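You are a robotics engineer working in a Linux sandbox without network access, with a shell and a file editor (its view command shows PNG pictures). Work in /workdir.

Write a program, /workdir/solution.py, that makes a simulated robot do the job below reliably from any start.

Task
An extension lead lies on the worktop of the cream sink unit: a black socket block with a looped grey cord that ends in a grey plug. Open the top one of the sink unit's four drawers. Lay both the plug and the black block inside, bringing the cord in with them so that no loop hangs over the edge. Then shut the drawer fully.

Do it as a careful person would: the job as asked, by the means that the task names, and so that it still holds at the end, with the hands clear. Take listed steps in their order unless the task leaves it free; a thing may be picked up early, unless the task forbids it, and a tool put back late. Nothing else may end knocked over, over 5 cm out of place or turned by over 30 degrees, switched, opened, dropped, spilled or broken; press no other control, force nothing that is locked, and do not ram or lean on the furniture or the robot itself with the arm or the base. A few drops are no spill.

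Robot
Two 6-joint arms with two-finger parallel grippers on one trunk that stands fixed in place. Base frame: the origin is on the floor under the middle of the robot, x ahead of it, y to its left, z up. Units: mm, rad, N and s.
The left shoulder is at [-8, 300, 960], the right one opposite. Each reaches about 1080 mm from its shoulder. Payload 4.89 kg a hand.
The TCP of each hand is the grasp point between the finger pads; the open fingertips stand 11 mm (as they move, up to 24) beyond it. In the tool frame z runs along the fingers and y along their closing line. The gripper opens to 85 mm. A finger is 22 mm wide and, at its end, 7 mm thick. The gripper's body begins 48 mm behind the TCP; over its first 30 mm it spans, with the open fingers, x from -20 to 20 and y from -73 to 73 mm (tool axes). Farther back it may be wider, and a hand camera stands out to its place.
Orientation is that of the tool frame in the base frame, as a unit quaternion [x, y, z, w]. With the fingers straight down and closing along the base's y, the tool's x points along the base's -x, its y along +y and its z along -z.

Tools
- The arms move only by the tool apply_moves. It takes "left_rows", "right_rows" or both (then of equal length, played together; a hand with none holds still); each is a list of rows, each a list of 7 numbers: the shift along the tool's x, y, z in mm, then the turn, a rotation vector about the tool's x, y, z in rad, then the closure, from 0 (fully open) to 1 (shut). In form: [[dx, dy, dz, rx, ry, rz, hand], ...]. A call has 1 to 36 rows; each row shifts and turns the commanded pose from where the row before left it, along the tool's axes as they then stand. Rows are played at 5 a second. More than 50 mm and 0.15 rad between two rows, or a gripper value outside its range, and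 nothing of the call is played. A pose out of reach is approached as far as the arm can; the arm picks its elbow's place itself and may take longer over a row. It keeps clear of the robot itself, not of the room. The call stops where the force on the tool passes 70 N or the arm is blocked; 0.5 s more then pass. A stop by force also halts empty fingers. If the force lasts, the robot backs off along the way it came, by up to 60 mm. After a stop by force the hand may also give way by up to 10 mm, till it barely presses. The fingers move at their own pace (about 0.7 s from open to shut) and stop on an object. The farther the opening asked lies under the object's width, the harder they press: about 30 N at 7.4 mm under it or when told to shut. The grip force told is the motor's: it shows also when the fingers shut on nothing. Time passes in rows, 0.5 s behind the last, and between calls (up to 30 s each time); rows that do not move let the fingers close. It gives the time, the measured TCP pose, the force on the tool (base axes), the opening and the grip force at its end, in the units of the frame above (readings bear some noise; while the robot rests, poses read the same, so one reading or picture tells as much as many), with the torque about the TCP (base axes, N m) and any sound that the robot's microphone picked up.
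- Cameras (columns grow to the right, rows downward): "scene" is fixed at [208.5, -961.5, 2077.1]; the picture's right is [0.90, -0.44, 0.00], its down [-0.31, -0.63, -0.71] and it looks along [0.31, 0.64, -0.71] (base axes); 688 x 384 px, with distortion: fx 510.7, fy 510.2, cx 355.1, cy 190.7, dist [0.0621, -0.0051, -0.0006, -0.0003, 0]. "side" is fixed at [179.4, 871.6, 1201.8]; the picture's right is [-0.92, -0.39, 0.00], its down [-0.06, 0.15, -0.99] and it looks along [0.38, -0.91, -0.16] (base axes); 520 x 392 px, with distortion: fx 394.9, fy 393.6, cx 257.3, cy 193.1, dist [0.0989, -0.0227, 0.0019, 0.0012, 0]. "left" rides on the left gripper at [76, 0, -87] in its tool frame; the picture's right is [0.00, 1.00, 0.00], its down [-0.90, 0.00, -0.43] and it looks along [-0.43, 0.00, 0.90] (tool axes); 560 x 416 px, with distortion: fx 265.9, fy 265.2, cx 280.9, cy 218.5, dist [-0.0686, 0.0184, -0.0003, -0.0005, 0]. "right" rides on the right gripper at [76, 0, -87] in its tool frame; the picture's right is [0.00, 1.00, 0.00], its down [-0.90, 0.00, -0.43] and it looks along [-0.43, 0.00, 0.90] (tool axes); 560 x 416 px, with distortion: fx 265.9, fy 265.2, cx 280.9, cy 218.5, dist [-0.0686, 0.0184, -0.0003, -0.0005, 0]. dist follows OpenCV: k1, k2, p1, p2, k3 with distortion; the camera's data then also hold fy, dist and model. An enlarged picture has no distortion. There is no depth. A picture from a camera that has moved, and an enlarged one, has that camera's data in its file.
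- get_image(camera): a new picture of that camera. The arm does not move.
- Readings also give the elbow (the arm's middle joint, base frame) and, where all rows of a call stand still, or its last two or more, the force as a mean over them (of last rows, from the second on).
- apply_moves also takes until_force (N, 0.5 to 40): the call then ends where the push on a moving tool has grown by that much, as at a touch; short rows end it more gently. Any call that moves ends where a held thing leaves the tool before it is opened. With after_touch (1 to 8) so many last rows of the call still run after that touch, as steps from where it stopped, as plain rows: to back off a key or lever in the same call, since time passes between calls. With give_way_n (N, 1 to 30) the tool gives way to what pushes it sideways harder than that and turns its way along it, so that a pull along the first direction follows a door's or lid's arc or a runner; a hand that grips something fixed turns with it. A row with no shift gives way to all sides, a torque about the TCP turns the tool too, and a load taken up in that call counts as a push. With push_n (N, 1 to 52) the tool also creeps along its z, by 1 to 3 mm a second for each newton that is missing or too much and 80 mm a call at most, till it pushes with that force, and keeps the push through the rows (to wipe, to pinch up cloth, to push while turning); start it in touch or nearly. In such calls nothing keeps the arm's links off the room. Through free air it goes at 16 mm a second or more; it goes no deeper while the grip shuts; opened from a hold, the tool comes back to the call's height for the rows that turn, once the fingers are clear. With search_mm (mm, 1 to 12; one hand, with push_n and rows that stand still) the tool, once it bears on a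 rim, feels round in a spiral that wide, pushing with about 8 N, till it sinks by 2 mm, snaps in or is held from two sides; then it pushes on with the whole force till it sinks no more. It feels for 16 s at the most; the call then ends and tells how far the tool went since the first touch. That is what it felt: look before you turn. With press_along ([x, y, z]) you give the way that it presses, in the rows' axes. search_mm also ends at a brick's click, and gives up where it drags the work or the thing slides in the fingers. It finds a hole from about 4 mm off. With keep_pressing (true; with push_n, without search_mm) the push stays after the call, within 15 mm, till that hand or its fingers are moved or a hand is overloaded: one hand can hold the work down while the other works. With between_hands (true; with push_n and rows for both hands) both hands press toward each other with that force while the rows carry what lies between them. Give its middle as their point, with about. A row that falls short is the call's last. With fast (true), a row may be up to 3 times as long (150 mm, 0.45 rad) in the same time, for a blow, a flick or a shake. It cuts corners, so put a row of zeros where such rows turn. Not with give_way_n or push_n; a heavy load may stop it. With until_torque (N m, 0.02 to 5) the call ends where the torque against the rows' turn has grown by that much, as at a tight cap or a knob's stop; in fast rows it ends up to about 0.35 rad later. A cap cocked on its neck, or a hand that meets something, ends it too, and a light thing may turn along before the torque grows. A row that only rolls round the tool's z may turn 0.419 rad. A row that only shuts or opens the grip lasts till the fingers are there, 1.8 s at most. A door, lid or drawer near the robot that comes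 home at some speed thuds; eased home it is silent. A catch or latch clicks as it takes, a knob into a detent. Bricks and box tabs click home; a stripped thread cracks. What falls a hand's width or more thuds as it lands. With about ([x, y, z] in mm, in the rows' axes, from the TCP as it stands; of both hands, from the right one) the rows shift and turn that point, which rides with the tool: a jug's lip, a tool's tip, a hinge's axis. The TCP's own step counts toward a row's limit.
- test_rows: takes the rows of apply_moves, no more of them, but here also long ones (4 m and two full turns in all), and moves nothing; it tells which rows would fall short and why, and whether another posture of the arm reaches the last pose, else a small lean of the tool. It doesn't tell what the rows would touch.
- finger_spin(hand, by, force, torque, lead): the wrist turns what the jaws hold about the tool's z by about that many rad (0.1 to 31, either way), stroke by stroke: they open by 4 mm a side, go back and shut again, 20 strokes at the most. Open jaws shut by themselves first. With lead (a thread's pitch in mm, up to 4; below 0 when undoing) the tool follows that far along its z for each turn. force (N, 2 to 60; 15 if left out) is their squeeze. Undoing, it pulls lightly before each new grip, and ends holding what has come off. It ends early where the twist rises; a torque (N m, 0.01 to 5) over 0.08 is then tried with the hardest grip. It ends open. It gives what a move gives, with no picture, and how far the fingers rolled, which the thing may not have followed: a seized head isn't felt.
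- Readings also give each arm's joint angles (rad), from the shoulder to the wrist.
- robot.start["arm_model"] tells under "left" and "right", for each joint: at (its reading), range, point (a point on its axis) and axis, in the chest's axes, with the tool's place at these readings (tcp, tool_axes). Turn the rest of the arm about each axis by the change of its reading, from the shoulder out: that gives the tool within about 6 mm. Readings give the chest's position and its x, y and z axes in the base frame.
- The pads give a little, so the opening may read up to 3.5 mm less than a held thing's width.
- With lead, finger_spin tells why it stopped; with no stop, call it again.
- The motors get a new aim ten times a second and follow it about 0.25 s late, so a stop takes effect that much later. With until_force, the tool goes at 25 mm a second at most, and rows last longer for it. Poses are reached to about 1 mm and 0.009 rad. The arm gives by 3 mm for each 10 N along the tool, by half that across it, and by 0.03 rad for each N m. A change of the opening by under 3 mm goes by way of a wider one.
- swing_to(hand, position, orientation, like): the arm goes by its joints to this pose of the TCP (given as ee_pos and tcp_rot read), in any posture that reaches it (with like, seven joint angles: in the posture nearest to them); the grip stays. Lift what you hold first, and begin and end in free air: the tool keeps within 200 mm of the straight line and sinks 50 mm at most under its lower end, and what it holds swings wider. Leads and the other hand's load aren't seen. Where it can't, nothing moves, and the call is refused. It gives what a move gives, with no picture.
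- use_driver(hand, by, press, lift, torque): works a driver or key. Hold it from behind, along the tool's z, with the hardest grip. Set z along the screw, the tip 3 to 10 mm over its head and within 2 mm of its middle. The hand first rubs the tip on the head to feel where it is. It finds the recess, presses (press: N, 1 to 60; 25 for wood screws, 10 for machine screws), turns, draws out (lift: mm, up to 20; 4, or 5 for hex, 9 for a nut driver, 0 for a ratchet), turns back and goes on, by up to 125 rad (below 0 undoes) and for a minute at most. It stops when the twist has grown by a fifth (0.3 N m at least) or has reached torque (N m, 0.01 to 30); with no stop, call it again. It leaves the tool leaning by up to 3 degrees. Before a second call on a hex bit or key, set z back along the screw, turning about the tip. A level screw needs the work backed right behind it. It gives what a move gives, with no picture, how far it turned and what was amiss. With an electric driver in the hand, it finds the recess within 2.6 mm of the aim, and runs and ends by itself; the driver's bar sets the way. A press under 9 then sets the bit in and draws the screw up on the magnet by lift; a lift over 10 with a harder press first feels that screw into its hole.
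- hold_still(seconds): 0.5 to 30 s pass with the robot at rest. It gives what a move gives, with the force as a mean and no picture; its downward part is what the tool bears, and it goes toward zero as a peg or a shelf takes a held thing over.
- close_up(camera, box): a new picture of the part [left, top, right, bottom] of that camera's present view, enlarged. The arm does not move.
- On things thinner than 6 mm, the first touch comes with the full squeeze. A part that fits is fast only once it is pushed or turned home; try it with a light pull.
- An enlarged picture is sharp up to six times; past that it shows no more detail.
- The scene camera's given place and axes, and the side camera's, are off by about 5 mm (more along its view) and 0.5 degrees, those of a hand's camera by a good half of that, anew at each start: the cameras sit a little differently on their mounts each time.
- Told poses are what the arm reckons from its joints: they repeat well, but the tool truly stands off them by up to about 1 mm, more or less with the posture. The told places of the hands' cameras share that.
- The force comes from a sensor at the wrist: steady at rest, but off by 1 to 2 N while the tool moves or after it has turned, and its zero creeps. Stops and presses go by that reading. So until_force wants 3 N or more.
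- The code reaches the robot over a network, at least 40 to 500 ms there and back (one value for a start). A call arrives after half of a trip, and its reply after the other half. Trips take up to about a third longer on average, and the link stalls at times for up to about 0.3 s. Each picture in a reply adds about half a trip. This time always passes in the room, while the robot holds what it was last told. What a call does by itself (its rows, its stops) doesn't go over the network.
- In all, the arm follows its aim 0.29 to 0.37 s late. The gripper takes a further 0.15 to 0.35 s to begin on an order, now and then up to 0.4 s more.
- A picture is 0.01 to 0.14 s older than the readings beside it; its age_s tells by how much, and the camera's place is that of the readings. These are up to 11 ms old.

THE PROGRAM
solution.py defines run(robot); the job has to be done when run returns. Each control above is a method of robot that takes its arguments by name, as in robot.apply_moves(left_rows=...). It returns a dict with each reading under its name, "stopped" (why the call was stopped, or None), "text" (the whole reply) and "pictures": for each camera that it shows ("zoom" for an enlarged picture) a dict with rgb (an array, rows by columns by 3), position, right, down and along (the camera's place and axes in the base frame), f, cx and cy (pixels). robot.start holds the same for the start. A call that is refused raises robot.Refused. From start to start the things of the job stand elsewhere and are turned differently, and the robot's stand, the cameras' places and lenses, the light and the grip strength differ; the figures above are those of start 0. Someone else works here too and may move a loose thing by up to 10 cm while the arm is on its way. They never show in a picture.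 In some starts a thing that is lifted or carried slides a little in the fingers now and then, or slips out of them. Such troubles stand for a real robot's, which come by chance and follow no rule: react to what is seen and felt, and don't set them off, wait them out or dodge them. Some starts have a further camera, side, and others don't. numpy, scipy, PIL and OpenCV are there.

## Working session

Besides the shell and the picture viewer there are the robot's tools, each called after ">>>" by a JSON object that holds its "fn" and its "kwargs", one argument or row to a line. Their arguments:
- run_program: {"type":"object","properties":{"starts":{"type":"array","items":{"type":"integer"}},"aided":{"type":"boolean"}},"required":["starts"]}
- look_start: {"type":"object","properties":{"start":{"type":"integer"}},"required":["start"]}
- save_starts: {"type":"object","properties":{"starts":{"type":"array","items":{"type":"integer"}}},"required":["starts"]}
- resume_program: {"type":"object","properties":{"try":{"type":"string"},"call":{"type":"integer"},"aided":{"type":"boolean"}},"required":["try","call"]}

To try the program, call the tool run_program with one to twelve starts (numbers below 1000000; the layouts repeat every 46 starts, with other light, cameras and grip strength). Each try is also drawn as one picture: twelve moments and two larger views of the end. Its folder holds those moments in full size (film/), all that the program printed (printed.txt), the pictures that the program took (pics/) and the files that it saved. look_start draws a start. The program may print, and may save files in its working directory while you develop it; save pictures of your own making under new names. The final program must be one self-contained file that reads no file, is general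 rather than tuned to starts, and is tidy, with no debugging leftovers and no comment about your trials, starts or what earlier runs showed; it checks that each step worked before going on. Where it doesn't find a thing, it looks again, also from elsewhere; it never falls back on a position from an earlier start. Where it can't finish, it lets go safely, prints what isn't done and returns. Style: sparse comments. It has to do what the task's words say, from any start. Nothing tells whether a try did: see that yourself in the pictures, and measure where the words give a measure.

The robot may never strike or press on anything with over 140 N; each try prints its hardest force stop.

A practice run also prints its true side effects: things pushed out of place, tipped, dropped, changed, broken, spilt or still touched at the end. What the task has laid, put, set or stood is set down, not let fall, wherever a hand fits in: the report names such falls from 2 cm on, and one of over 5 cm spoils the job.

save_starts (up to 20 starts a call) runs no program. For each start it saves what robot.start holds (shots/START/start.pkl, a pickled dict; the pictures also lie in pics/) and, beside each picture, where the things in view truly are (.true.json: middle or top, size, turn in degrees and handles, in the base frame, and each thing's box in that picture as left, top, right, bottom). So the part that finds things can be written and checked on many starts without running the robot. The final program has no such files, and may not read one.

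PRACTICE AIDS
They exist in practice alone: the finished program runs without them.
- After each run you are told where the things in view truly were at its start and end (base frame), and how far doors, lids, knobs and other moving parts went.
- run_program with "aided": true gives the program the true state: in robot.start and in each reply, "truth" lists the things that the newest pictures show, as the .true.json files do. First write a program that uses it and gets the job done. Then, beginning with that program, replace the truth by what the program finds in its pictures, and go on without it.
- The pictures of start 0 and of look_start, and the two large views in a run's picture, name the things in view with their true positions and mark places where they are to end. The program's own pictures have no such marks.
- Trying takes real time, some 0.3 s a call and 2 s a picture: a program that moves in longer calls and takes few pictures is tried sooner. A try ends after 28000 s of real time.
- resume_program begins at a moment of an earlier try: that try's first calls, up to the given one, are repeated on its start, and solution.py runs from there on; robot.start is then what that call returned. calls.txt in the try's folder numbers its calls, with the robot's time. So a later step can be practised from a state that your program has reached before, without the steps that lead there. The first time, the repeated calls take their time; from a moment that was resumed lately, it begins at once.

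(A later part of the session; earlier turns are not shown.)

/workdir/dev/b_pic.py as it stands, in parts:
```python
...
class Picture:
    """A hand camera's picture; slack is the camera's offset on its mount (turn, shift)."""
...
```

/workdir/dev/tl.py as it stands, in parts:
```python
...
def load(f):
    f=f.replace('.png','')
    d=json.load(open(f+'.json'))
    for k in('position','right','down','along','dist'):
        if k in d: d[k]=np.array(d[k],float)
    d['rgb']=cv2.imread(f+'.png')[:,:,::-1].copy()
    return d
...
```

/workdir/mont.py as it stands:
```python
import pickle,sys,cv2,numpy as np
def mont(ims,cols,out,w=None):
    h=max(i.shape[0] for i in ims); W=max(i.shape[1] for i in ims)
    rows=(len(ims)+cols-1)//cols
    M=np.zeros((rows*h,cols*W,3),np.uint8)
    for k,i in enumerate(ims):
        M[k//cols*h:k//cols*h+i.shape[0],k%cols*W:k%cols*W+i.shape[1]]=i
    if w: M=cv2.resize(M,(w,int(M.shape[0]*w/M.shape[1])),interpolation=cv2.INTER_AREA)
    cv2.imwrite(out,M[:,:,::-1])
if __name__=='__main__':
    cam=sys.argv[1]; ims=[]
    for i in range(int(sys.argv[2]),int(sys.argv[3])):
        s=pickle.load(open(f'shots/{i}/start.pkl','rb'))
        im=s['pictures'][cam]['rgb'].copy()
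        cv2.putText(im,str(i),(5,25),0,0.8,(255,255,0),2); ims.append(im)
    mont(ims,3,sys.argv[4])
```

```bash
cd /workdir/dev; cat g_job.py z_dbg.py off.py tl.py
```

```text
# ---------------------------------------------------------------- the job

class Trouble(Exception):
    pass


# Camera places and targets (u, v, z) for the left and the right hand.
TOP_VIEWS = [(((-90, 440, 1370), (220, 280, 910)), ((-90, 30, 1370), (220, 30, 910))),
             (((-20, 150, 1370), (260, 170, 910)), ((-20, -250, 1340), (220, -120, 910))),
             (((170, 300, 1330), (290, 200, 910)), ((170, -90, 1330), (290, -30, 910)))]


HOVER = 110.0


class Job:
    def __init__(self, robot):
        self.body = Body(robot)
        self.unit = None
        self.block = self.plug = None
        self.chains, self.cord, self.others = [], None, None
        self.pictures = []

    def pictures_from(self, views):
        pictures = []
        for pair in views:
            self.body.travel({hand: view_pose(hand, *self.unit.to_base(view), self.unit.u)
                              for hand, view in zip(HANDS, pair)})
            pictures += [self.body.picture(hand) for hand in HANDS]
        return pictures

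    def calibrate(self, pictures):
        self.unit, self.body.slack, share = fit_unit(pictures, self.unit, self.body.slack)
        for picture in pictures:
            picture.correct(self.body.slack[picture.hand])
        return share

    def find_unit(self):
        self.body.closure = {hand: 0.0 for hand in HANDS}
        pictures = []
        for x, yaw, lean in ((520, 0, 8), (480, 25, 20), (480, -25, 20)):
            axes = turn(UP, yaw) @ turn((0, 1, 0), -lean) @ DOWN
            self.body.travel({hand: Pose(np.array([x, -230, 1330]) * MIRROR[hand], axes) for hand in HANDS})
            pictures += [self.body.picture(hand) for hand in HANDS]
            self.unit = search_unit(pictures)
            if self.calibrate(pictures) > 0.75:
                return pictures
        raise Trouble("the sink unit was not found")

    # ------------------------------------------------------------ the drawer

    def handle_pose(self, travel):
        lean = np.interp(travel, (40, 150, 300), (70, 40, 32))
        return Pose(self.unit.to_base((-travel, 0, HANDLE_Z)),
                    self.unit.axes @ turn((0, 1, 0), -lean) @ DOWN @ turn(UP, 90))

    def widest_travel(self):
        for travel in np.arange(FULL_TRAVEL - 12, 0, -5):
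            corners = self.unit.to_base([(-travel, 0, 0), (PANEL_U[0] - travel, 298, 0), (PANEL_U[0] - travel, -298, 0)])
            if corners[0, 0] > PLATFORM_X + 45 and corners[1:, 0].min() > PLATFORM_X + 25:
                return travel
        return 0.0

    def handle_hand(self, travel):
        """The hand whose arm stays farthest from its limits along the drawer's way."""
        def ease(hand):
            poses = [self.handle_pose(out).backed(back) for out in np.linspace(0, travel, 12) for back in (0, 70)]
            arms = [posture(hand, pose) for pose in poses]
            spans = [np.linalg.norm(arm[1][2] - SHOULDER * MIRROR[hand]) if arm else 0 for arm in arms]
            return sum(map(bool, arms)), min(min(spans) - 230, 800 - max(spans))

        return max(HANDS, key=ease)

    def take_handle(self, hand):
        grasp = self.handle_pose(self.unit.travel)
        self.body.closure[hand] = closure_for(38)
        above = Pose(grasp.place - 170 * self.unit.u * (self.unit.travel < 100) + 220 * UP, self.handle_pose(150).axes)
        self.body.travel({hand: above})
        self.body.go(hand, grasp.backed(70), grasp.backed(35))
        self.body.go(hand, grasp, until_force=10)
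        self.body.grip(**{hand: 0})
        return 7 < self.body.gap(hand) < 17

    def slide(self, hand, goal, **options):
        start = self.unit.travel
        stops = np.linspace(start, goal, int(abs(goal - start) / 25) + 2)[1:]
        free = self.body.go(hand, *map(self.handle_pose, stops), **options)
        self.unit.travel = -self.unit.from_base(self.body.pose(hand).place)[0]
        return free

    def leave_handle(self, hand):
        self.body.grip(**{hand: 38})
        clear = self.body.pose(hand).backed(60)
        self.body.go(hand, clear, Pose(clear.place + 200 * UP, self.handle_pose(300).axes))
        self.body.closure[hand] = 0.0

    def open_drawer(self):
        goal = self.widest_travel()
        hand = self.handle_hand(goal)
        for _ in range(3):
            if self.take_handle(hand):
                self.slide(hand, goal, step=27)
                if self.body.gap(hand) > 7 and self.unit.travel > goal - 30:
                    return self.leave_handle(hand)
            self.leave_handle(hand)
        raise Trouble("the drawer did not open")

    # ------------------------------------------------------------ looking for the lead

    def on_worktop(self, picture, points):
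        local = self.unit.from_base(picture.place + (points - picture.place)
                                    * (TOP_Z - picture.place[2]) / (points[..., 2:] - picture.place[2]))
        return (np.abs(local[..., 0] - 300) < 300) & (local[..., 1] > TOP_END + 3) & (local[..., 1] < SINK_V[0] - 5)

    def find_others(self, pictures):
        """Columns over whatever coloured thing stands on the worktop."""
        def colourful(picture):
            colour = cv2.GaussianBlur(picture.rgb.astype(np.float32), (0, 0), 1.5) + 8
            colour /= np.median(colour[picture.grey > 0.7], 0)
            return colour.max(2) / colour.min(2)

        plane = self.unit.grid((20, 590), (TOP_END + 20, SINK_V[0]), TOP_Z + 40, 8.0)
        values = carve(pictures, plane, colourful)
        mask = (values > 1.35).sum(0) > 0.6 * np.isfinite(values).sum(0)
        mask = cv2.morphologyEx(mask.astype(np.uint8), cv2.MORPH_OPEN, np.ones((4, 4))) > 0
        return np.vstack([plane[mask] + UP * z for z in range(-30, 125, 15)] + [[(0, 0, -1000)]])

    def survey(self, earlier=()):
        pictures = self.pictures_from(TOP_VIEWS)
        self.calibrate([*earlier, *pictures])
        self.pictures = pictures
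        self.block, fit = find_block(pictures, self.unit.grid((-40, 620), (-340, 500), TOP_Z + 23, 5.0))
        plane = self.unit.grid((-40, 620), (-380, 500), TOP_Z + 25, PLUG_CELL)
        self.plug, score = find_plug(pictures, plane, self.on_worktop, self.block.gap_to(plane) > 18)
        self.others = cKDTree(self.find_others(pictures))

        def allowed(points):
            local = self.unit.from_base(points)
            return ((np.abs(local[:, 0] - 265) < 285) & (np.abs(local[:, 1] - 70) < 420)
                    & (self.block.gap_to(points) > 0) & (self.others.query(points, distance_upper_bound=20)[0] > 12))

        self.chains = attached(find_cord(pictures, self.unit, np.arange(TOP_Z - 2, TOP_Z + 140, 3.0), allowed),
                               (self.block.to_base(BLOCK_SHAPE), self.plug.place), 60)
        self.cord = np.vstack(self.chains + [self.block.place, self.plug.place])
        note("survey", self, fit=fit, score=score)

    # ------------------------------------------------------------ planning

    def fits(self, hand, pose, gap, margin=8.0):
        spheres = arm_spheres(hand, pose, gap)
        if not spheres:
            return False
        points, radii = spheres
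        gaps = np.minimum(self.unit.gap_to(points), self.others.query(points)[0] - 12) - radii
        return gaps[:10].min() > 1.5 and gaps[10:].min() > margin

    def best_grasps(self, hand, grasps, count=24):
        grasps = [grasp for grasp in grasps if posture(hand, grasp.pose)]
        for grasp in grasps:
            grasp.cost += 0.7 * cord_in_way(grasp, self.cord)
        good = []
        for grasp in sorted(grasps, key=lambda grasp: grasp.cost):
            stages = ((0, grasp.gap), (0, grasp.width), (50, grasp.gap), (HOVER, grasp.gap))
            twins = sum(np.linalg.norm(grasp.pose.turn_to(other.pose)) < 0.1 for other in good)
            if twins < 2 and all(self.fits(hand, grasp.pose.backed(back), gap) for back, gap in stages):
                good.append(grasp)
                if len(good) == count:
                    break
        return good

    def set_down_pose(self, hand, grasp, thing, place, spin):
        """Cost and pose of the hand that sets a thing down at a place in the drawer, turned by spin."""
        start = posture(hand, grasp.pose)[0]
        pose = grasp.pose.turned(UP, spin, thing.place).shifted((place - thing.place) * [1, 1, 0] + UP * (FLOOR_Z - TOP_Z))
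        upright = np.cross(pose.axes[:, 2], -UP)
        lean = np.degrees(np.arcsin(np.linalg.norm(upright)))
        if grasp.width == 40:
            options = [(abs(more) / 40 + abs(lean - back) / 60, pose.turned(upright + 1e-6, back).turned(UP, more))
                       for back in (lean, lean / 2) for more in (0, 20, -20, 40, -40)]
        else:
            skew = np.degrees(np.arcsin(np.dot(np.cross(grasp.pose.axes[:, 1], self.pad_line(grasp)), grasp.pose.axes[:, 0])))
            pose = pose.turned(pose.axes[:, 0], skew)
            options = [(abs(more) / 25, pose.turned(UP, more)) for more in (0, 12, -12, 25, -25)]
        for cost, pose in sorted(options, key=lambda option: option[0]):
            if (self.fits(hand, pose, min(grasp.width + 16, 85)) and self.fits(hand, pose.shifted(60 * UP), grasp.gap)
                    and abs(posture(hand, pose)[0] - start) < 180):
                return cost, pose
        return None

    def pad_line(self, grasp):
        """The block's axis that the closing fingers line up with."""
        along = self.block.axes.T @ grasp.pose.axes[:, 1]
        return self.block.axes[:, np.argmax(np.abs(along))] * np.sign(along[np.argmax(np.abs(along))])

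    def plan(self, grasps):
        """The cheapest pair of grasps together with where the hands set the ends down and where the cord goes."""
        things = {"left": self.block, "right": self.plug}
        best = None
        for cost, ends, cord in layouts(self.unit, self.block, self.plug.place, self.cord)[:60]:
            if best and cost + sum(grasps[hand][0].cost for hand in grasps) > best[0]:
                break
            options = {}
            for hand in grasps:
                found = [(grasp, self.set_down_pose(hand, grasp, things[hand], *ends[hand])) for grasp in grasps[hand]]
                options[hand] = sorted(((grasp.cost + down[0], grasp, down[1]) for grasp, down in found if down),
                                       key=lambda option: option[0])[:6]
            for left in options["left"]:
                for right in options["right"]:
                    total = cost + left[0] + right[0]
                    if (not best or total < best[0]) and all(hands_apart(dict(zip(HANDS, poses))) > 20 for poses in (
                            (left[1].pose, right[1].pose), (left[1].pose.backed(HOVER), right[1].pose.backed(HOVER)),
                            (left[2], right[2]))):
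                        best = total, {"left": left[1], "right": right[1]}, {"left": left[2], "right": right[2]}, cord
        return best

    def feed_in(self, downs, cord):
        """Poses over the drawer that tip the cord's far part in ahead of the hands, under the worktop's edge."""
        middle = np.mean([pose.place for pose in downs.values()], 0)
        length = max(np.sort((cord - middle) @ self.unit.u)[-3:].mean() + 40, 150)
        room = TOP_FRONT - self.unit.from_base(middle)[0] - 10

        def tipped(degrees, back, z):
            return {hand: pose.turned(self.unit.v, degrees, middle).shifted(UP * (z - middle[2]) - back * self.unit.u)
                    for hand, pose in downs.items()}

        for rise in (70, 130, 190, 250, 310):
            for share in (1.0, 0.6, 0.3):
                needed = length > room
                back = max(np.sqrt(max(length ** 2 - rise ** 2, 0)) - room, 0)
                first = needed * share * min(np.degrees(np.arcsin(min((rise + 100) / length, 1))), 50)
                second = needed * share * np.degrees(np.arcsin(min(150 / length, 0.5)))
                stages = [tipped(0.5 * first, back, TOP_Z + rise), tipped(first, back, TOP_Z + rise),
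                          tipped(second, 0, TOP_Z + 25), tipped(0.25 * second, 0, middle[2] + 45)]
                if all(hands_apart(stage) > 10 and all(self.fits(hand, stage[hand], 70) for hand in stage) for stage in stages):
                    note("feed", self, length=length, room=room, rise=rise, back=back, first=first, second=second)
                    return stages
        return [tipped(0, 0, TOP_Z + 70), tipped(0, 0, middle[2] + 45)]

    # ------------------------------------------------------------ carrying

    def close_look(self, grasps):
        """Brings the hands over their grasps and looks again; gives by how much each thing is off."""
        body = self.body
        body.closure.update({hand: 0.0 for hand in grasps})
        above = {}
        for hand, grasp in grasps.items():
            inward = unit((SHOULDER * MIRROR[hand] - grasp.pose.place) * [1, 1, 0])
            options = [grasp.pose.backed(HOVER).shifted(130 * UP + back * inward) for back in range(60, 300, 20)]
            above[hand] = next((pose for pose in options if posture(hand, pose)), options[0])
        pictures = []
        for poses in (above, {hand: grasp.pose.backed(HOVER) for hand, grasp in grasps.items()}):
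            body.travel(poses)
            pictures += [body.picture(hand) for hand in grasps]
        shifts = {}
        block, fit = fit_block(pictures + self.pictures, self.block, (6, 4, 4))
        near = fit_block([picture for picture in pictures if picture.hand == "left"], block, (4,))[1]
        shifts["left"] = block.place - self.block.place
        u, v, z = self.unit.from_base(self.plug.place)
        plug, score = find_plug(pictures, self.unit.grid((u - 120, u + 120), (v - 120, v + 120), z, PLUG_CELL),
                                self.on_worktop)
        shifts["right"] = plug.place - self.plug.place
        note("close", self, fit=fit, near=near, score=score, shifts=shifts, turn=np.degrees(self.block.turn_to(block)),
             spin=wrapped(azimuth(plug.axes[:, 0]) - azimuth(self.plug.axes[:, 0])), block=block, plug=plug)
        return block, plug

    def take(self, hand, grasp):
        body = self.body
        body.closure[hand] = closure_for(grasp.gap)
        body.go(hand, grasp.pose.backed(HOVER - 15), grasp.pose.backed(50), step=25)
        body.go(hand, grasp.pose, step=20, until_force=7)
        short = np.linalg.norm(body.pose(hand).place - grasp.pose.place)
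        body.grip(**{hand: 0})
        note("take", self, hand=hand, short=short, gap=body.gap(hand), want=grasp.width, force=body.force(hand))
        return abs(body.gap(hand) - grasp.width) < 14

    def carry(self):
        body = self.body
        grasps = {"left": self.best_grasps("left", block_grasps(self.block)),
                  "right": self.best_grasps("right", plug_grasps(self.plug))}
        plan = all(grasps.values()) and self.plan(grasps)
        if not plan:
            raise Trouble("no plan %s" % [len(k) for k in grasps.values()])
        _, grasps, downs, cord = plan
        note("plan", self, cost=plan[0], grasps=[(g.cost, g.width, np.degrees(np.arccos(-g.pose.axes[2, 2]))) for g in grasps.values()],
             downs=[self.unit.from_base(d.place) for d in downs.values()], _cord=cord)
        block, plug = self.close_look(grasps)
        spin = wrapped(azimuth(block.axes[:, 0]) - azimuth(self.block.axes[:, 0]))
        grasps["left"].pose = grasps["left"].pose.turned(UP, spin, self.block.place).shifted(block.place - self.block.place)
        grasps["right"].pose = grasps["right"].pose.shifted(plug.place - self.plug.place)
        for hand in HANDS[::-1]:
            if not self.take(hand, grasps[hand]):
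                raise Trouble("missed")
        stages = self.feed_in(downs, cord)
        lifted = {hand: body.pose(hand).shifted(40 * UP) for hand in HANDS}
        for hand in HANDS:
            inward = unit((SHOULDER * MIRROR[hand] - lifted[hand].place) * [1, 1, 0])
            lifted[hand] = lifted[hand].shifted(15 * inward)
        body.follow({hand: [lifted[hand]] for hand in HANDS}, step=12)
        note("lifted", self, pic=True)
        for stage in stages:
            body.follow({hand: [body.halfway(hand, stage[hand]), stage[hand]] for hand in HANDS}, step=25)
            note("stage", self, pic=True)
        body.follow({hand: [downs[hand].shifted(18 * UP)] for hand in HANDS}, step=12)
        for hand in HANDS:
            body.go(hand, downs[hand].shifted(-4 * UP), step=4, until_force=3)
            note("down", self, hand=hand, z=body.pose(hand).place[2] - downs[hand].place[2])
        body.grip(**{hand: min(grasps[hand].width + 16, 85) for hand in HANDS})
        body.follow({hand: [body.pose(hand).backed(45), body.pose(hand).backed(45).shifted(220 * UP)] for hand in HANDS}, step=25)
        body.closure = {hand: 0.0 for hand in HANDS}

    def drawer_views(self):
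        front = self.unit.front
        middle = front / 2
        return [(((front - 40, 240, 1170), (middle + 60, 90, 800)), ((front - 40, -140, 1170), (middle + 60, -60, 800))),
                (((middle - 40, 120, 1230), (middle - 10, 80, 800)), ((middle - 40, -300, 1200), (middle - 10, -100, 800))),
                (((20, 330, 1200), (middle, 110, 800)), ((20, -90, 1230), (middle, -60, 800)))]

    def run(self):
        first = self.find_unit()
        self.open_drawer()
        note("opened", self, travel=self.unit.travel)
        self.survey(first)
        self.carry()
        self.pictures = self.pictures_from(self.drawer_views())
        note("laid", self, pic=True)


def run(robot):
    try:
        Job(robot).run()
    except Trouble as trouble:
        print("Not done:", trouble)


import pickle as _pickle, time as _time
np.set_printoptions(precision=1, suppress=True, linewidth=200)
_LOG = []
_T0 = _time.time()
def _fmt(v):
    if isinstance(v, (float, np.floating)): return '%.2f' % v
    if isinstance(v, Pose): return str(v.place)
    if isinstance(v, (list, tuple)): return '(' + ' '.join(map(_fmt, v)) + ')'
    if isinstance(v, dict): return ' '.join(k[0] + _fmt(x) for k, x in v.items())
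    return str(v)
def note(what, job, pic=False, **kw):
    b = getattr(job, 'body', None)
    if b is None:
        if VERBOSE: print(what, *[k + '=' + _fmt(v) for k, v in kw.items() if k[0] != '_'])
        return
    print('%5.1f/%4d' % (b.now['t'], _time.time() - _T0), what, *[k + '=' + _fmt(v) for k, v in kw.items() if k[0] != '_'],
          'gaps %.0f %.0f' % (b.gap('left'), b.gap('right')))
    def plain(v):
        if isinstance(v, Pose): return ('pose', v.place, v.axes)
        if isinstance(v, dict): return {k: plain(x) for k, x in v.items()}
        if isinstance(v, (list, tuple)): return [plain(x) for x in v]
        return v if isinstance(v, (np.ndarray, float, int, str, np.floating)) else None
    _LOG.append(dict(what=what, t=b.now['t'], unit=(job.unit.pose, job.unit.travel), slack=dict(b.slack), block=plain(job.block), plug=plain(job.plug),
                     chains=job.chains, kw=plain(kw), hands={h: plain(b.pose(h)) for h in HANDS}, truth=b.now.get('truth'), npic=len(_PICS),
                     pics=[getattr(p, 'n', None) for p in job.pictures]))
    _pickle.dump(_LOG, open('log.pkl', 'wb'))
    if pic and PICS:
        b.robot.get_image(camera='scene')
_PICS = []
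_picture = Body.picture
def _numbered(self, hand):
    p = _picture(self, hand); p.n = len(_PICS); _PICS.append(hand)
    np.save('free%03d.npy' % p.n, np.packbits(p.free))
    return p
Body.picture = _numbered
_play = Body.play
def _told(self, rows, **options):
    ok = _play(self, rows, **options)
    if not ok: print('   stopped:', self.now['stopped'], {h: (self.force(h), self.pose(h).place) for h in rows})
    return ok
Body.play = _told
VERBOSE = True
PICS = True
import glob,json,time,sys,pickle,os
import tl
from ortho import survey,unitframe,mont
def src(*names):
    return ''.join(open('/workdir/dev/'+n+'.py').read() for n in names)
import numpy as np
def block_truth(T):
    B=T['extension block']; S=T.get('extension block switch'); c=np.array(B['centre'])
    if not S: return c,None
    x=np.array(S['axis']); x/=np.linalg.norm(x); d=np.array(S['pivot'])-c; z=d-x*(d@x); z/=np.linalg.norm(z)
    return c,np.c_[x,np.cross(z,x),z]
def grid(U,ur,vr,z,cell=5.):
    u,v=np.meshgrid(np.arange(*ur,cell),np.arange(*vr,cell),indexing='ij')
    return U.to_base(np.stack([u,v,np.full_like(u,z)],-1))
import cv2
def hcol(z,lo,hi):
    return cv2.applyColorMap(np.clip((np.asarray(z)-lo)/(hi-lo)*255,0,255).astype(np.uint8)[:,None],cv2.COLORMAP_JET)[:,0,::-1].tolist()
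def topview(U,pts,lo,hi,ur=(-60,640),vr=(-380,700),res=2.5,bg=None):
    im=np.full((int((ur[1]-ur[0])/res),int((vr[1]-vr[0])/res),3),40,np.uint8) if bg is None else bg
    q=U.from_base(pts)
    if len(q):
        for p,c in zip(q,hcol(q[:,2],lo,hi)): cv2.circle(im,(int((vr[1]-p[1])/res),int((ur[1]-p[0])/res)),1,c,-1)
    return im
def chainview(U,chains,lo,hi,ur=(-60,640),vr=(-380,700),res=2.5,bg=None):
    im=np.full((int((ur[1]-ur[0])/res),int((vr[1]-vr[0])/res),3),40,np.uint8) if bg is None else bg
    for ch in chains:
        q=U.from_base(ch); px=[(int((vr[1]-p[1])/res),int((ur[1]-p[0])/res)) for p in q]
        for a,b,c in zip(px,px[1:],hcol(q[:,2],lo,hi)): cv2.line(im,a,b,c,2)
        for e in (px[0],px[-1]): cv2.circle(im,e,2,(255,255,255),-1)
    return im
ALL=('a_head','b_pic','c_block','d_cord','e_plug','f_body','f2_plan','g_job','z_dbg')
import json,cv2,numpy as np
def load(f):
    f=f.replace('.png','')
    d=json.load(open(f+'.json'))
    for k in('position','right','down','along','dist'):
        if k in d: d[k]=np.array(d[k],float)
    d['rgb']=cv2.imread(f+'.png')[:,:,::-1].copy()
    return d
def KD(p): return np.array([[p['f'],0,p['cx']],[0,p.get('fy',p['f']),p['cy']],[0,0,1.]]),np.array(p.get('dist',np.zeros(5)),float)
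def ray(p,uv):
    K,D=KD(p); n=cv2.undistortPoints(np.array(uv,float).reshape(-1,1,2),K,D).reshape(-1,2)
    return n[:,:1]*p['right']+n[:,1:]*p['down']+p['along']
def onz(p,uv,z,ax=2):
    r=ray(p,uv); return p['position']+r*((z-p['position'][ax])/r[:,ax:ax+1])
def proj(p,P):
    P=np.asarray(P,float); d=P-p['position']; z=d@p['along']; x=d@p['right']/z; y=d@p['down']/z
    K,D=KD(p); r2=x*x+y*y; k=1+D[0]*r2+D[1]*r2*r2
    xd=x*k+2*D[2]*x*y+D[3]*(r2+2*x*x); yd=y*k+D[2]*(r2+2*y*y)+2*D[3]*x*y
    return np.stack([xd*K[0,0]+K[0,2],yd*K[1,1]+K[1,2]],-1)
def tri(*a):
    A=np.zeros((3,3));b=np.zeros(3)
    for p,uv in a:
        r=ray(p,[uv])[0]; r/=np.linalg.norm(r); M=np.eye(3)-np.outer(r,r); A+=M;b+=M@p['position']
    return np.linalg.solve(A,b).round(1)
```

```bash
cd /workdir; ls runs/011_start0 runs/011_start0/pics runs/011_start0/film; cat m.py; cat dev/ortho.py
```

```text
runs/011_start0:
calls.txt
film
film.png
free000.npy
free001.npy
free002.npy
free003.npy
free004.npy
free005.npy
free006.npy
free007.npy
free008.npy
free009.npy
free010.npy
free011.npy
free012.npy
free013.npy
free014.npy
free015.npy
free016.npy
free017.npy
log.pkl
pics
printed.txt
solution.py

runs/011_start0/film:
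00_0s.png
01_20s.png
02_28s.png
03_41s.png
04_57s.png
05_64s.png
06_73s.png
07_75s.png
08_80s.png
09_92s.png
10_99s.png
11_100s.png

runs/011_start0/pics:
000_left.json
000_left.png
000_right.json
000_right.png
000_scene.json
000_scene.png
000_side.json
000_side.png
002_left.json
002_left.png
003_right.json
003_right.png
016_left.json
016_left.png
017_right.json
017_right.png
019_left.json
019_left.png
020_right.json
020_right.png
023_left.json
023_left.png
024_right.json
024_right.png
027_left.json
027_left.png
028_right.json
028_right.png
030_left.json
030_left.png
031_right.json
031_right.png
041_scene.json
041_scene.png
043_scene.json
043_scene.png
045_scene.json
045_scene.png
047_scene.json
047_scene.png
049_scene.json
049_scene.png
058_left.json
058_left.png
059_right.json
059_right.png
061_left.json
061_left.png
062_right.json
062_right.png
065_left.json
065_left.png
066_right.json
066_right.png
067_scene.json
067_scene.png
import sys,cv2,numpy as np,os
from mont import mont
cols=int(sys.argv[1]); ims=[]
for f in sys.argv[2:]:
    im=cv2.imread(f)[:,:,::-1].copy(); cv2.putText(im,os.path.basename(f)[:-4],(5,18),0,0.55,(255,255,0),1); ims.append(im)
mont(ims,cols,'/workdir/v/m.png')
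from tl import *
import glob,sys
sys.path.insert(0,'/workdir')
from mont import mont
def unitframe(T):
    D=T['top sink unit drawer']; H=np.array(D['handles'][0])*[1,1,0]; u=-np.array(D['axis']); u/=np.linalg.norm(u)
    return H,np.c_[u,np.cross([0,0,1],u),[0,0,1]]
def survey(i):
    d=sorted(glob.glob(f'/workdir/runs/0[01][0-9]_start{i}/truth.json'))[0][:-10]
    T=json.load(open(d+'truth.json'))
    P=[(f[-9:-4].strip('_'),load(f)) for f in sorted(glob.glob(d+'pics/*.png'))]
    return T,P
def ortho(p,H,F,z,ur=(-60,640),vr=(-380,700),res=1.5):
    U,V=np.meshgrid(np.arange(ur[1],ur[0],-res),np.arange(vr[1],vr[0],-res),indexing='ij')
    P=H+np.stack([U,V,np.full_like(U,z)],-1)@F.T
    uv=proj(p,P).astype(np.float32)
    return cv2.remap(p['rgb'],uv[...,0],uv[...,1],cv2.INTER_LINEAR)
if __name__=='__main__':
    ims=[]
    for i in map(int,sys.argv[1:]):
        T,P=survey(i); H,F=unitframe(T)
        L=[p for n,p in P if n=="left"][-2]; R=[p for n,p in P if n=="right"][-2]
        a=ortho(L,H,F,914,(-40,560),(-350,640),2.5).astype(float); b=ortho(R,H,F,914,(-40,560),(-350,640),2.5).astype(float)
        a*=180/np.percentile(a,80); b*=180/np.percentile(b,80)
        a[:,245:]=b[:,245:]; a=np.clip(a,0,255).astype(np.uint8)
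        cv2.putText(a,str(i),(5,25),0,0.8,(255,255,0),2); ims.append(a)
    mont(ims,5,'/workdir/v/m.png')
```

```bash
cd /workdir; cat > ends.py <<'EOF'
import sys,glob,cv2,numpy as np
from mont import mont
# usage: ends.py RUN which(cam) index starts...
run,cam,idx=sys.argv[1],sys.argv[2],int(sys.argv[3]); ims=[]
for s in sys.argv[4:]:
    f=sorted(glob.glob(f'/workdir/runs/{run}_start{s}/pics/*_{cam}.png'))[idx]
    im=cv2.imread(f)[:,:,::-1].copy(); cv2.putText(im,s,(5,22),0,0.8,(255,255,0),2); ims.append(im)
mont(ims,3,'/workdir/v/m.png')
EOF
python3 ends.py 011 left -2 0 2 3 7 12 13 25 32 39; cat mont.py
```

```text
import pickle,sys,cv2,numpy as np
def mont(ims,cols,out,w=None):
    h=max(i.shape[0] for i in ims); W=max(i.shape[1] for i in ims)
    rows=(len(ims)+cols-1)//cols
    M=np.zeros((rows*h,cols*W,3),np.uint8)
    for k,i in enumerate(ims):
        M[k//cols*h:k//cols*h+i.shape[0],k%cols*W:k%cols*W+i.shape[1]]=i
    if w: M=cv2.resize(M,(w,int(M.shape[0]*w/M.shape[1])),interpolation=cv2.INTER_AREA)
    cv2.imwrite(out,M[:,:,::-1])
if __name__=='__main__':
    cam=sys.argv[1]; ims=[]
    for i in range(int(sys.argv[2]),int(sys.argv[3])):
        s=pickle.load(open(f'shots/{i}/start.pkl','rb'))
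        im=s['pictures'][cam]['rgb'].copy()
        cv2.putText(im,str(i),(5,25),0,0.8,(255,255,0),2); ims.append(im)
    mont(ims,3,sys.argv[4])
```

View /workdir/v/m.png

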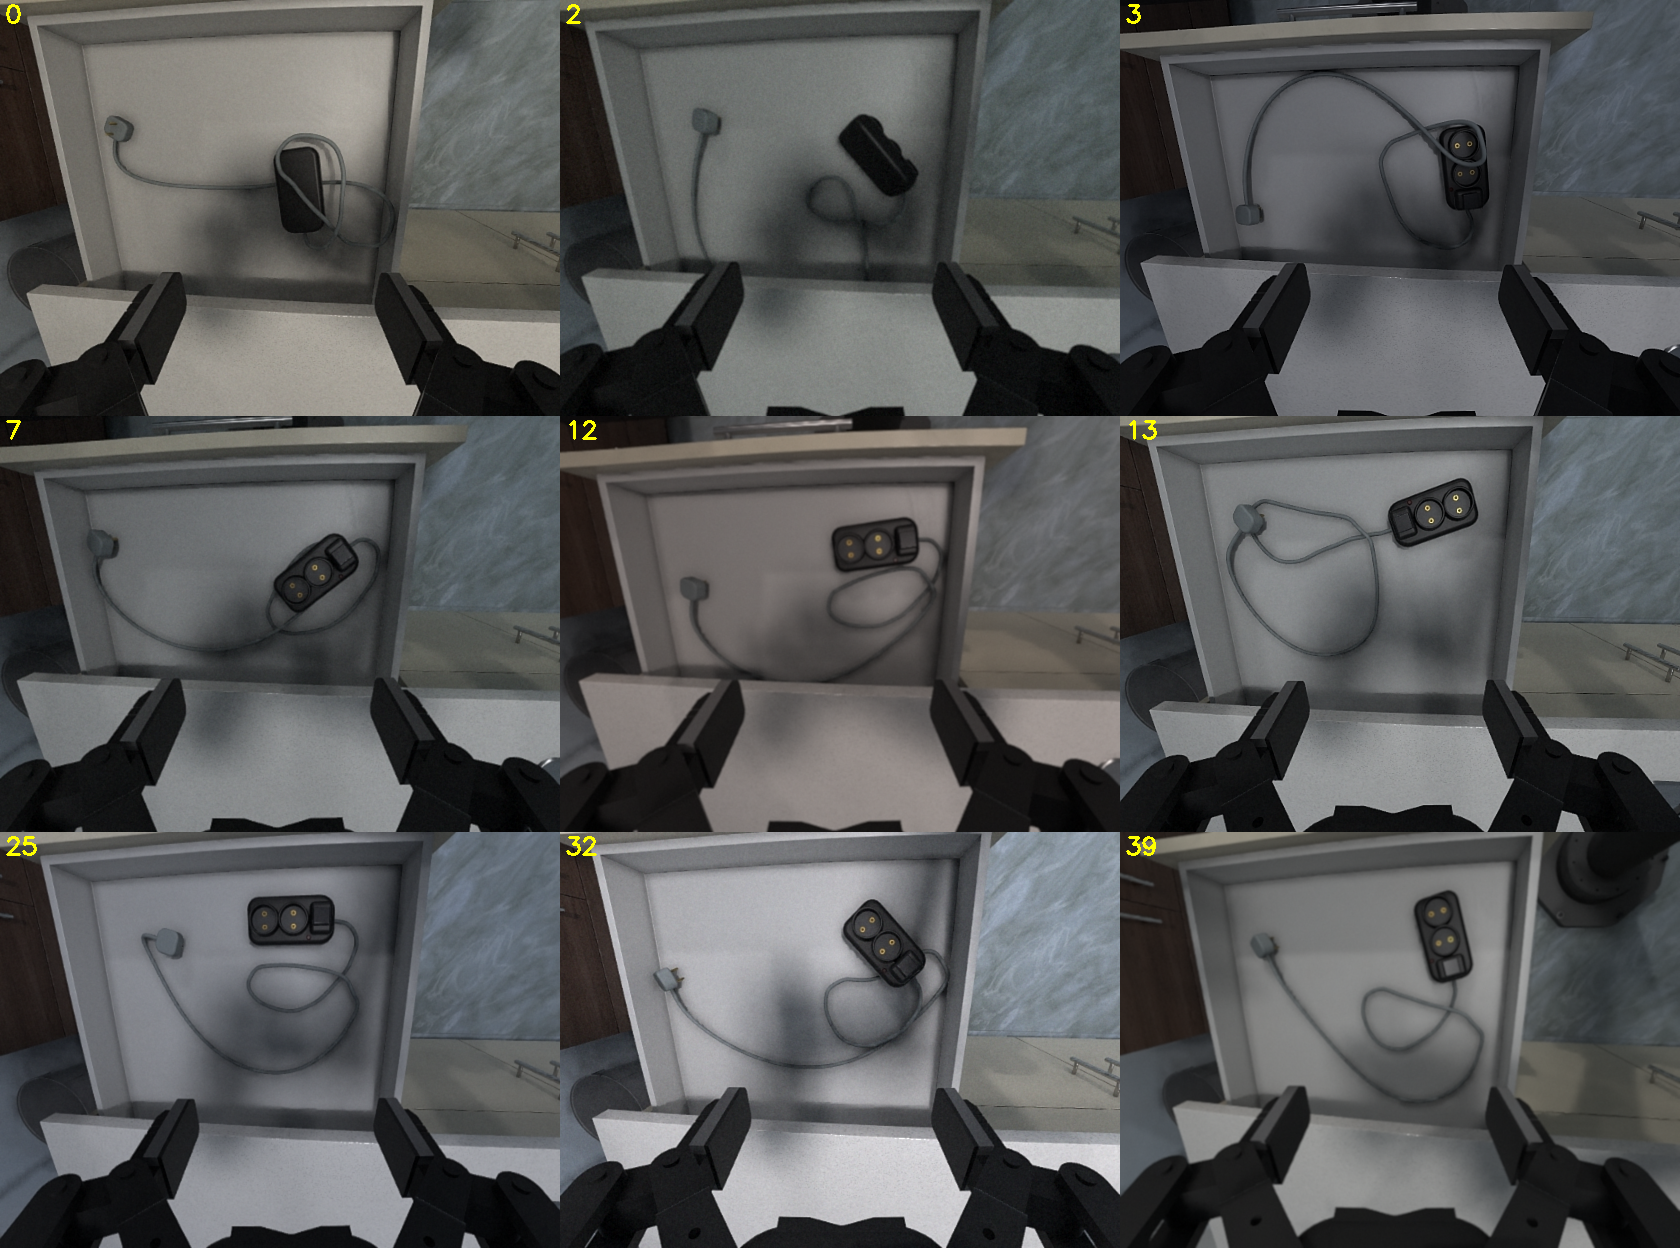

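```bash
cd /workdir; python3 ends.py 011 scene -1 0 1 2 3 7 12 13 25 32 39 42 10
```

```text
(no output)
```

View /workdir/v/m.png

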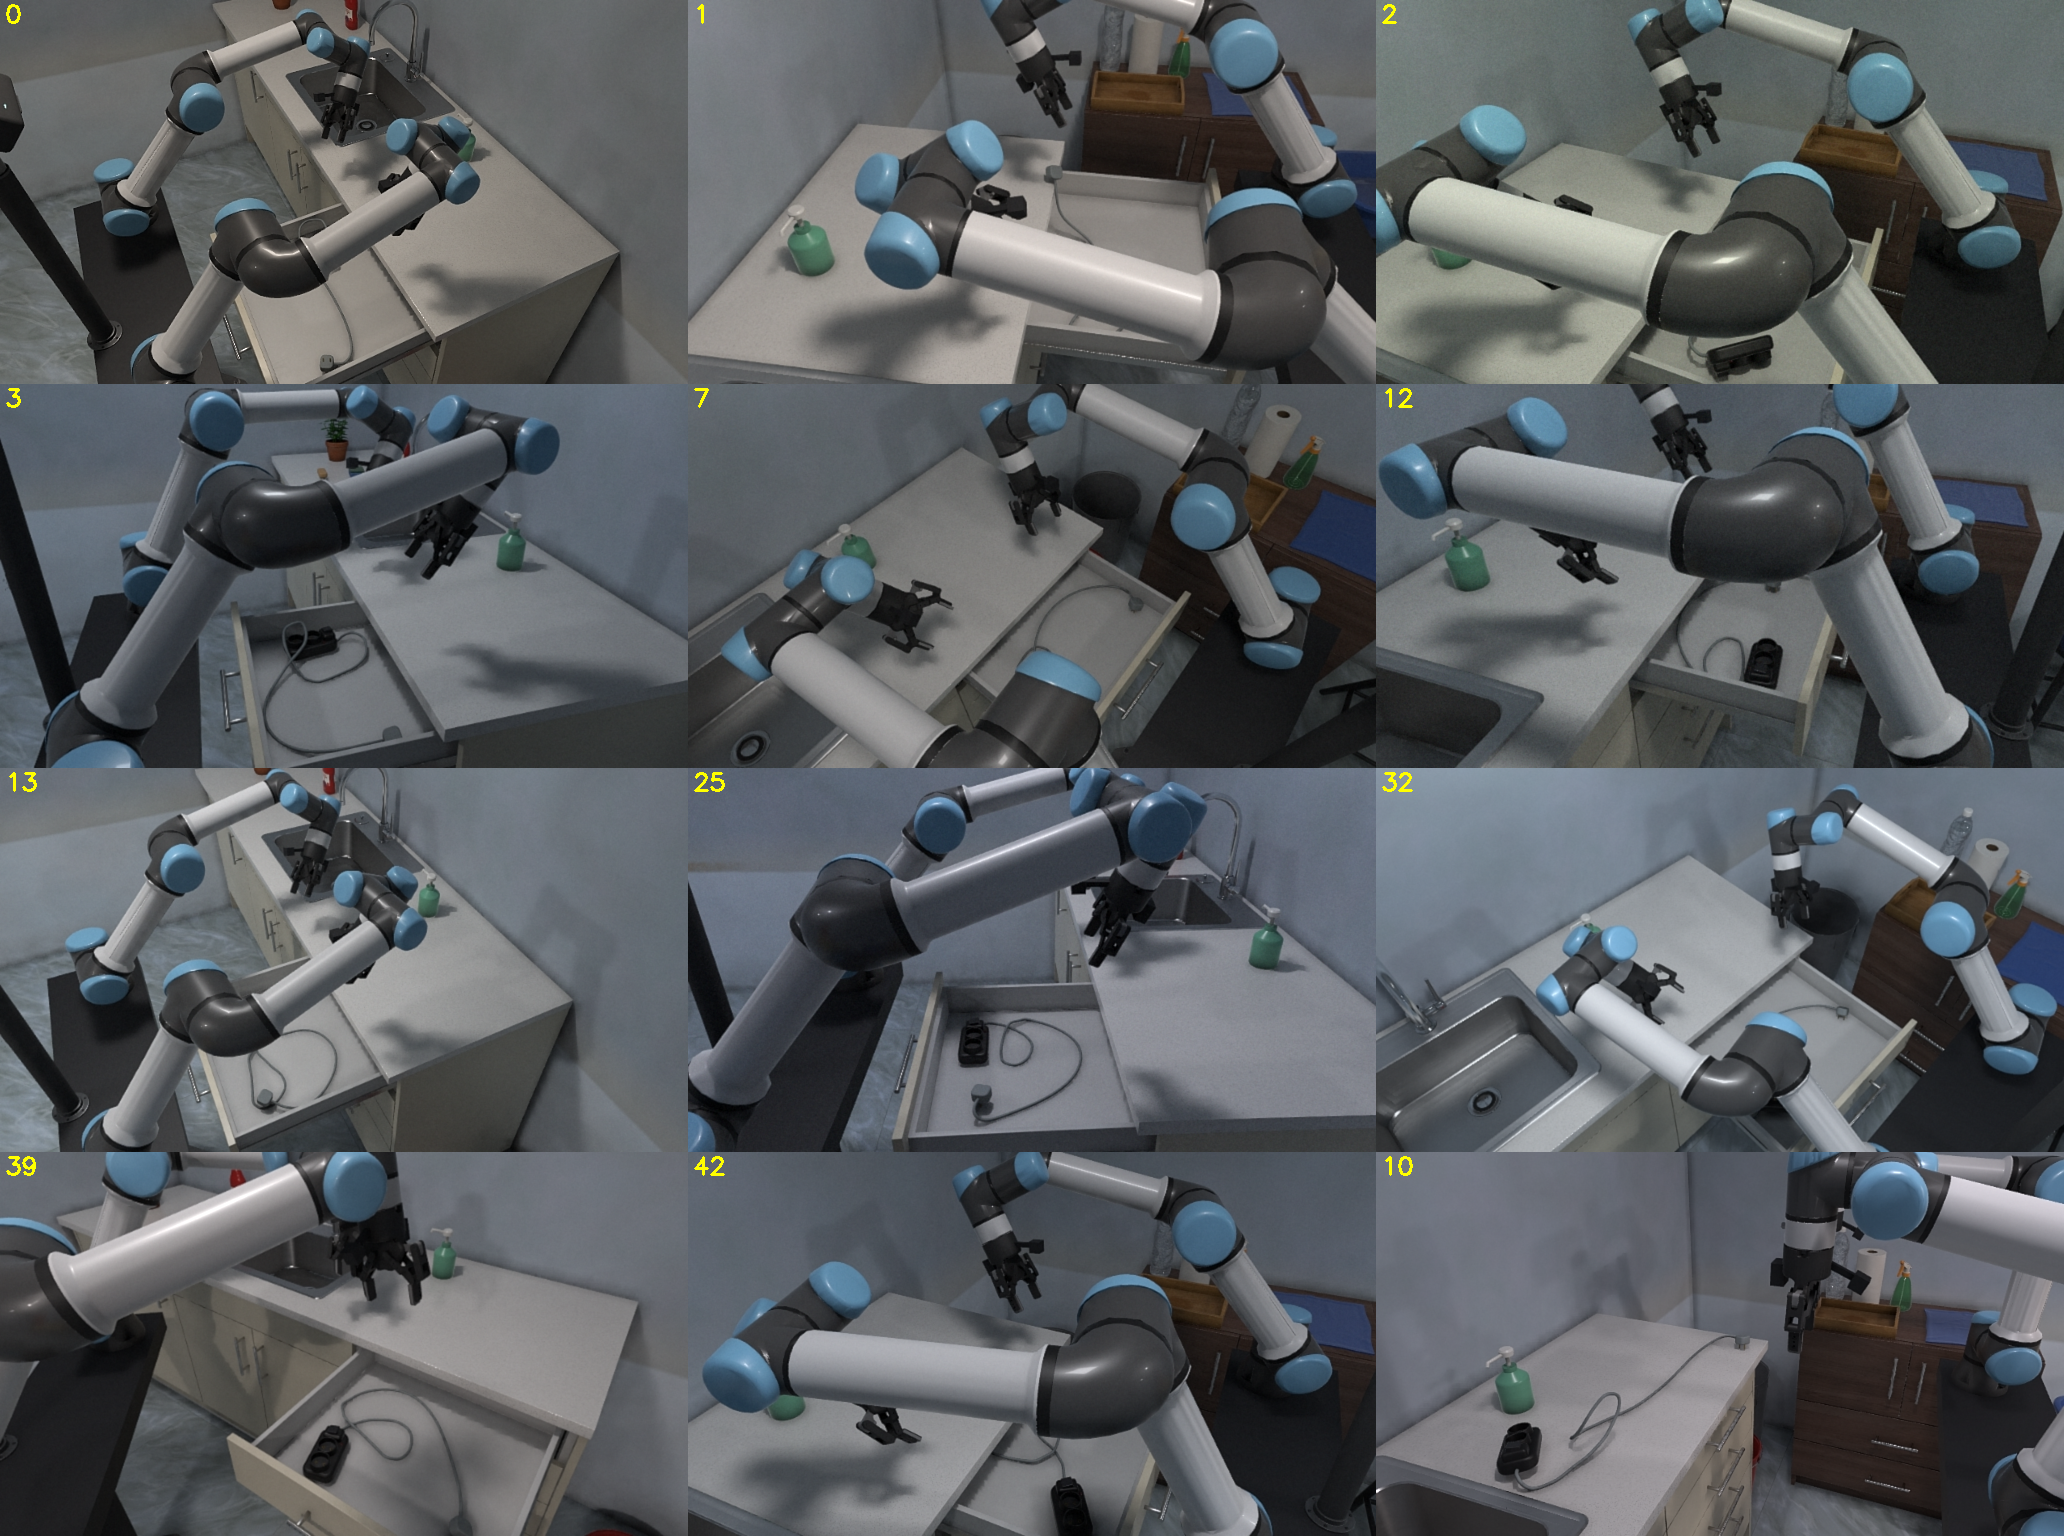

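```bash
cd /workdir/dev; cat >> off.py <<'EOF'
def runlog(run,i):
    d=f'/workdir/runs/{run}_start{i}/'
    return d,pickle.load(open(d+'log.pkl','rb'))
def handpics(d):
    return [f for f in sorted(glob.glob(d+'pics/*.png')) if f.endswith(('left.png','right.png')) and not os.path.basename(f).startswith('000_')]
def logpics(Picture,d,e,idx=None):
    F=handpics(d); out=[]
    for n in (e['pics'] if idx is None else idx):
        h='left' if F[n].endswith('left.png') else 'right'
        p=Picture(tl.load(F[n]),h,e['slack'][h]); p.n=n
        p.free=np.unpackbits(np.load(d+'free%03d.npy'%n))[:p.free.size].reshape(p.free.shape)
        out.append(p)
    return out
EOF
python3 - <<'EOF'
from off import *
d,L=runlog('011',3)
e=L[-1]; print(e['what'],e['pics'],e['unit'])
T=e['truth']
print(type(T))
for t in (T if isinstance(T,list) else T.items()): print(str(t)[:400])
EOF
cat ../runs/011_start3/printed.txt | tail -30
```

```text
laid [12, 13, 14, 15, 16, 17] (array([ 5.79721890e+02, -3.92750237e+01,  1.15950754e-01]), np.float64(361.33160053594986))
<class 'list'>
{'name': 'top sink unit drawer', 'centre': [465.0, -39.0, 787.0], 'handles': [[220.0, -39.0, 805.0]], 'moves': 'slides', 'axis': [-1.0, 0.0, 0.0], 'now': 359.6, 'shut_open': [0.0, 475.0]}
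{'name': 'extension plug', 'centre': [531.0, -241.0, 788.0], 'size': [36.0, 40.0, 41.0], 'yaw': 178.0, 'tilt': 20, 'foot_top_z': [760.0, 816.0]}
{'name': 'top sink unit drawer inside', 'top': [531.0, -39.0, 768.0], 'size': [513.0, 486.0], 'yaw': -90.0}
{'name': 'extension block', 'centre': [446.0, 141.0, 790.0], 'size': [135.0, 72.0, 46.0], 'yaw': 9.0, 'tilt': 0, 'foot_top_z': [767.0, 813.0]}
{'name': 'extension block switch', 'centre': [491.0, 149.0, 816.0], 'handles': [[491.0, 149.0, 821.0]], 'moves': 'turns', 'axis': [0.99, 0.15, 0.0], 'pivot': [491.0, 148.0, 814.0], 'now': -10.0, 'shut_open': [-10.0, 10.0]}
{'name': 'extension lead', 'centre': [421.0, -1.0, 788.0], 'corners': [[512.0, -243.0, 794.0], [574.0, 144.0, 792.0], [386.0, 148.0, 844.0], [317.0, -165.0, 771.0]], 'top_z': 847.0}
{'name': 'soap pump', 'centre': [1038.0, 197.0, 1054.0], 'handles': [[1038.0, 190.0, 1065.0]], 'moves': 'slides', 'axis': [0.0, 0.0, -1.0], 'now': -0.0, 'shut_open': [0.0, 13.0]}
{'name': 'soap dispenser', 'centre': [1038.0, 190.0, 966.0], 'size': [72.0, 72.0, 112.0], 'yaw': -180.0, 'tilt': 0, 'foot_top_z': [910.0, 1022.0]}
 29.9/  55 opened travel=361.33 gaps 38 85
 40.1/  79 survey fit=0.70 score=0.88 gaps 85 85
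 40.1/  80 plan cost=4.73 grasps=((0.52 72 0.56) (0.00 40 0.00)) downs=([-136.4  180.   788.8] [ -70.3 -194.2  792. ]) gaps 85 85
 50.7/  93 close fit=0.71 near=0.82 score=0.92 shifts=l[-0.2 -0.1  0.2] r[-0.3 -0.3 -0. ] turn=[ 0.5 -0.1 -0. ] spin=10.00 block=[839.  142.2 934. ] plug=[ 681.9 -205.3  935. ] gaps 85 85
 58.3/ 102 take hand=right short=0.69 gap=46.40 want=40 force=[-0.3 -0.2  0. ] gaps 85 46
 65.2/ 116 take hand=left short=0.62 gap=71.80 want=72 force=[-0.4  0.9 -0.5] gaps 72 46
 65.2/ 116 feed length=150 room=90.35 rise=70 back=42.31 first=15.00 second=9.00 gaps 72 46
 66.9/ 121 lifted gaps 72 46
 71.7/ 137 stage gaps 72 46
 73.3/ 142 stage gaps 72 46
 75.4/ 149 stage gaps 72 46
 77.8/ 160 stage gaps 72 46
   stopped: stopped in row 6 (left hand): the force on the tool changed by as much as was asked; the commanded pose now lies on the row's line, as far along as the tool got {'left': (array([ 1.4,  0.7, -0.9]), array([443.7, 140.4, 792.2]))}
 81.6/ 173 down hand=left z=3.41 gaps 72 46
   stopped: stopped in row 6 (right hand): the force on the tool changed by as much as was asked; the commanded pose now lies on the row's line, as far along as the tool got {'right': (array([ 1. , -0.9,  0.8]), array([ 510.3, -233.8,  792.2]))}
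 83.8/ 181 down hand=right z=0.20 gaps 72 46
 96.8/ 210 laid gaps 85 85
```

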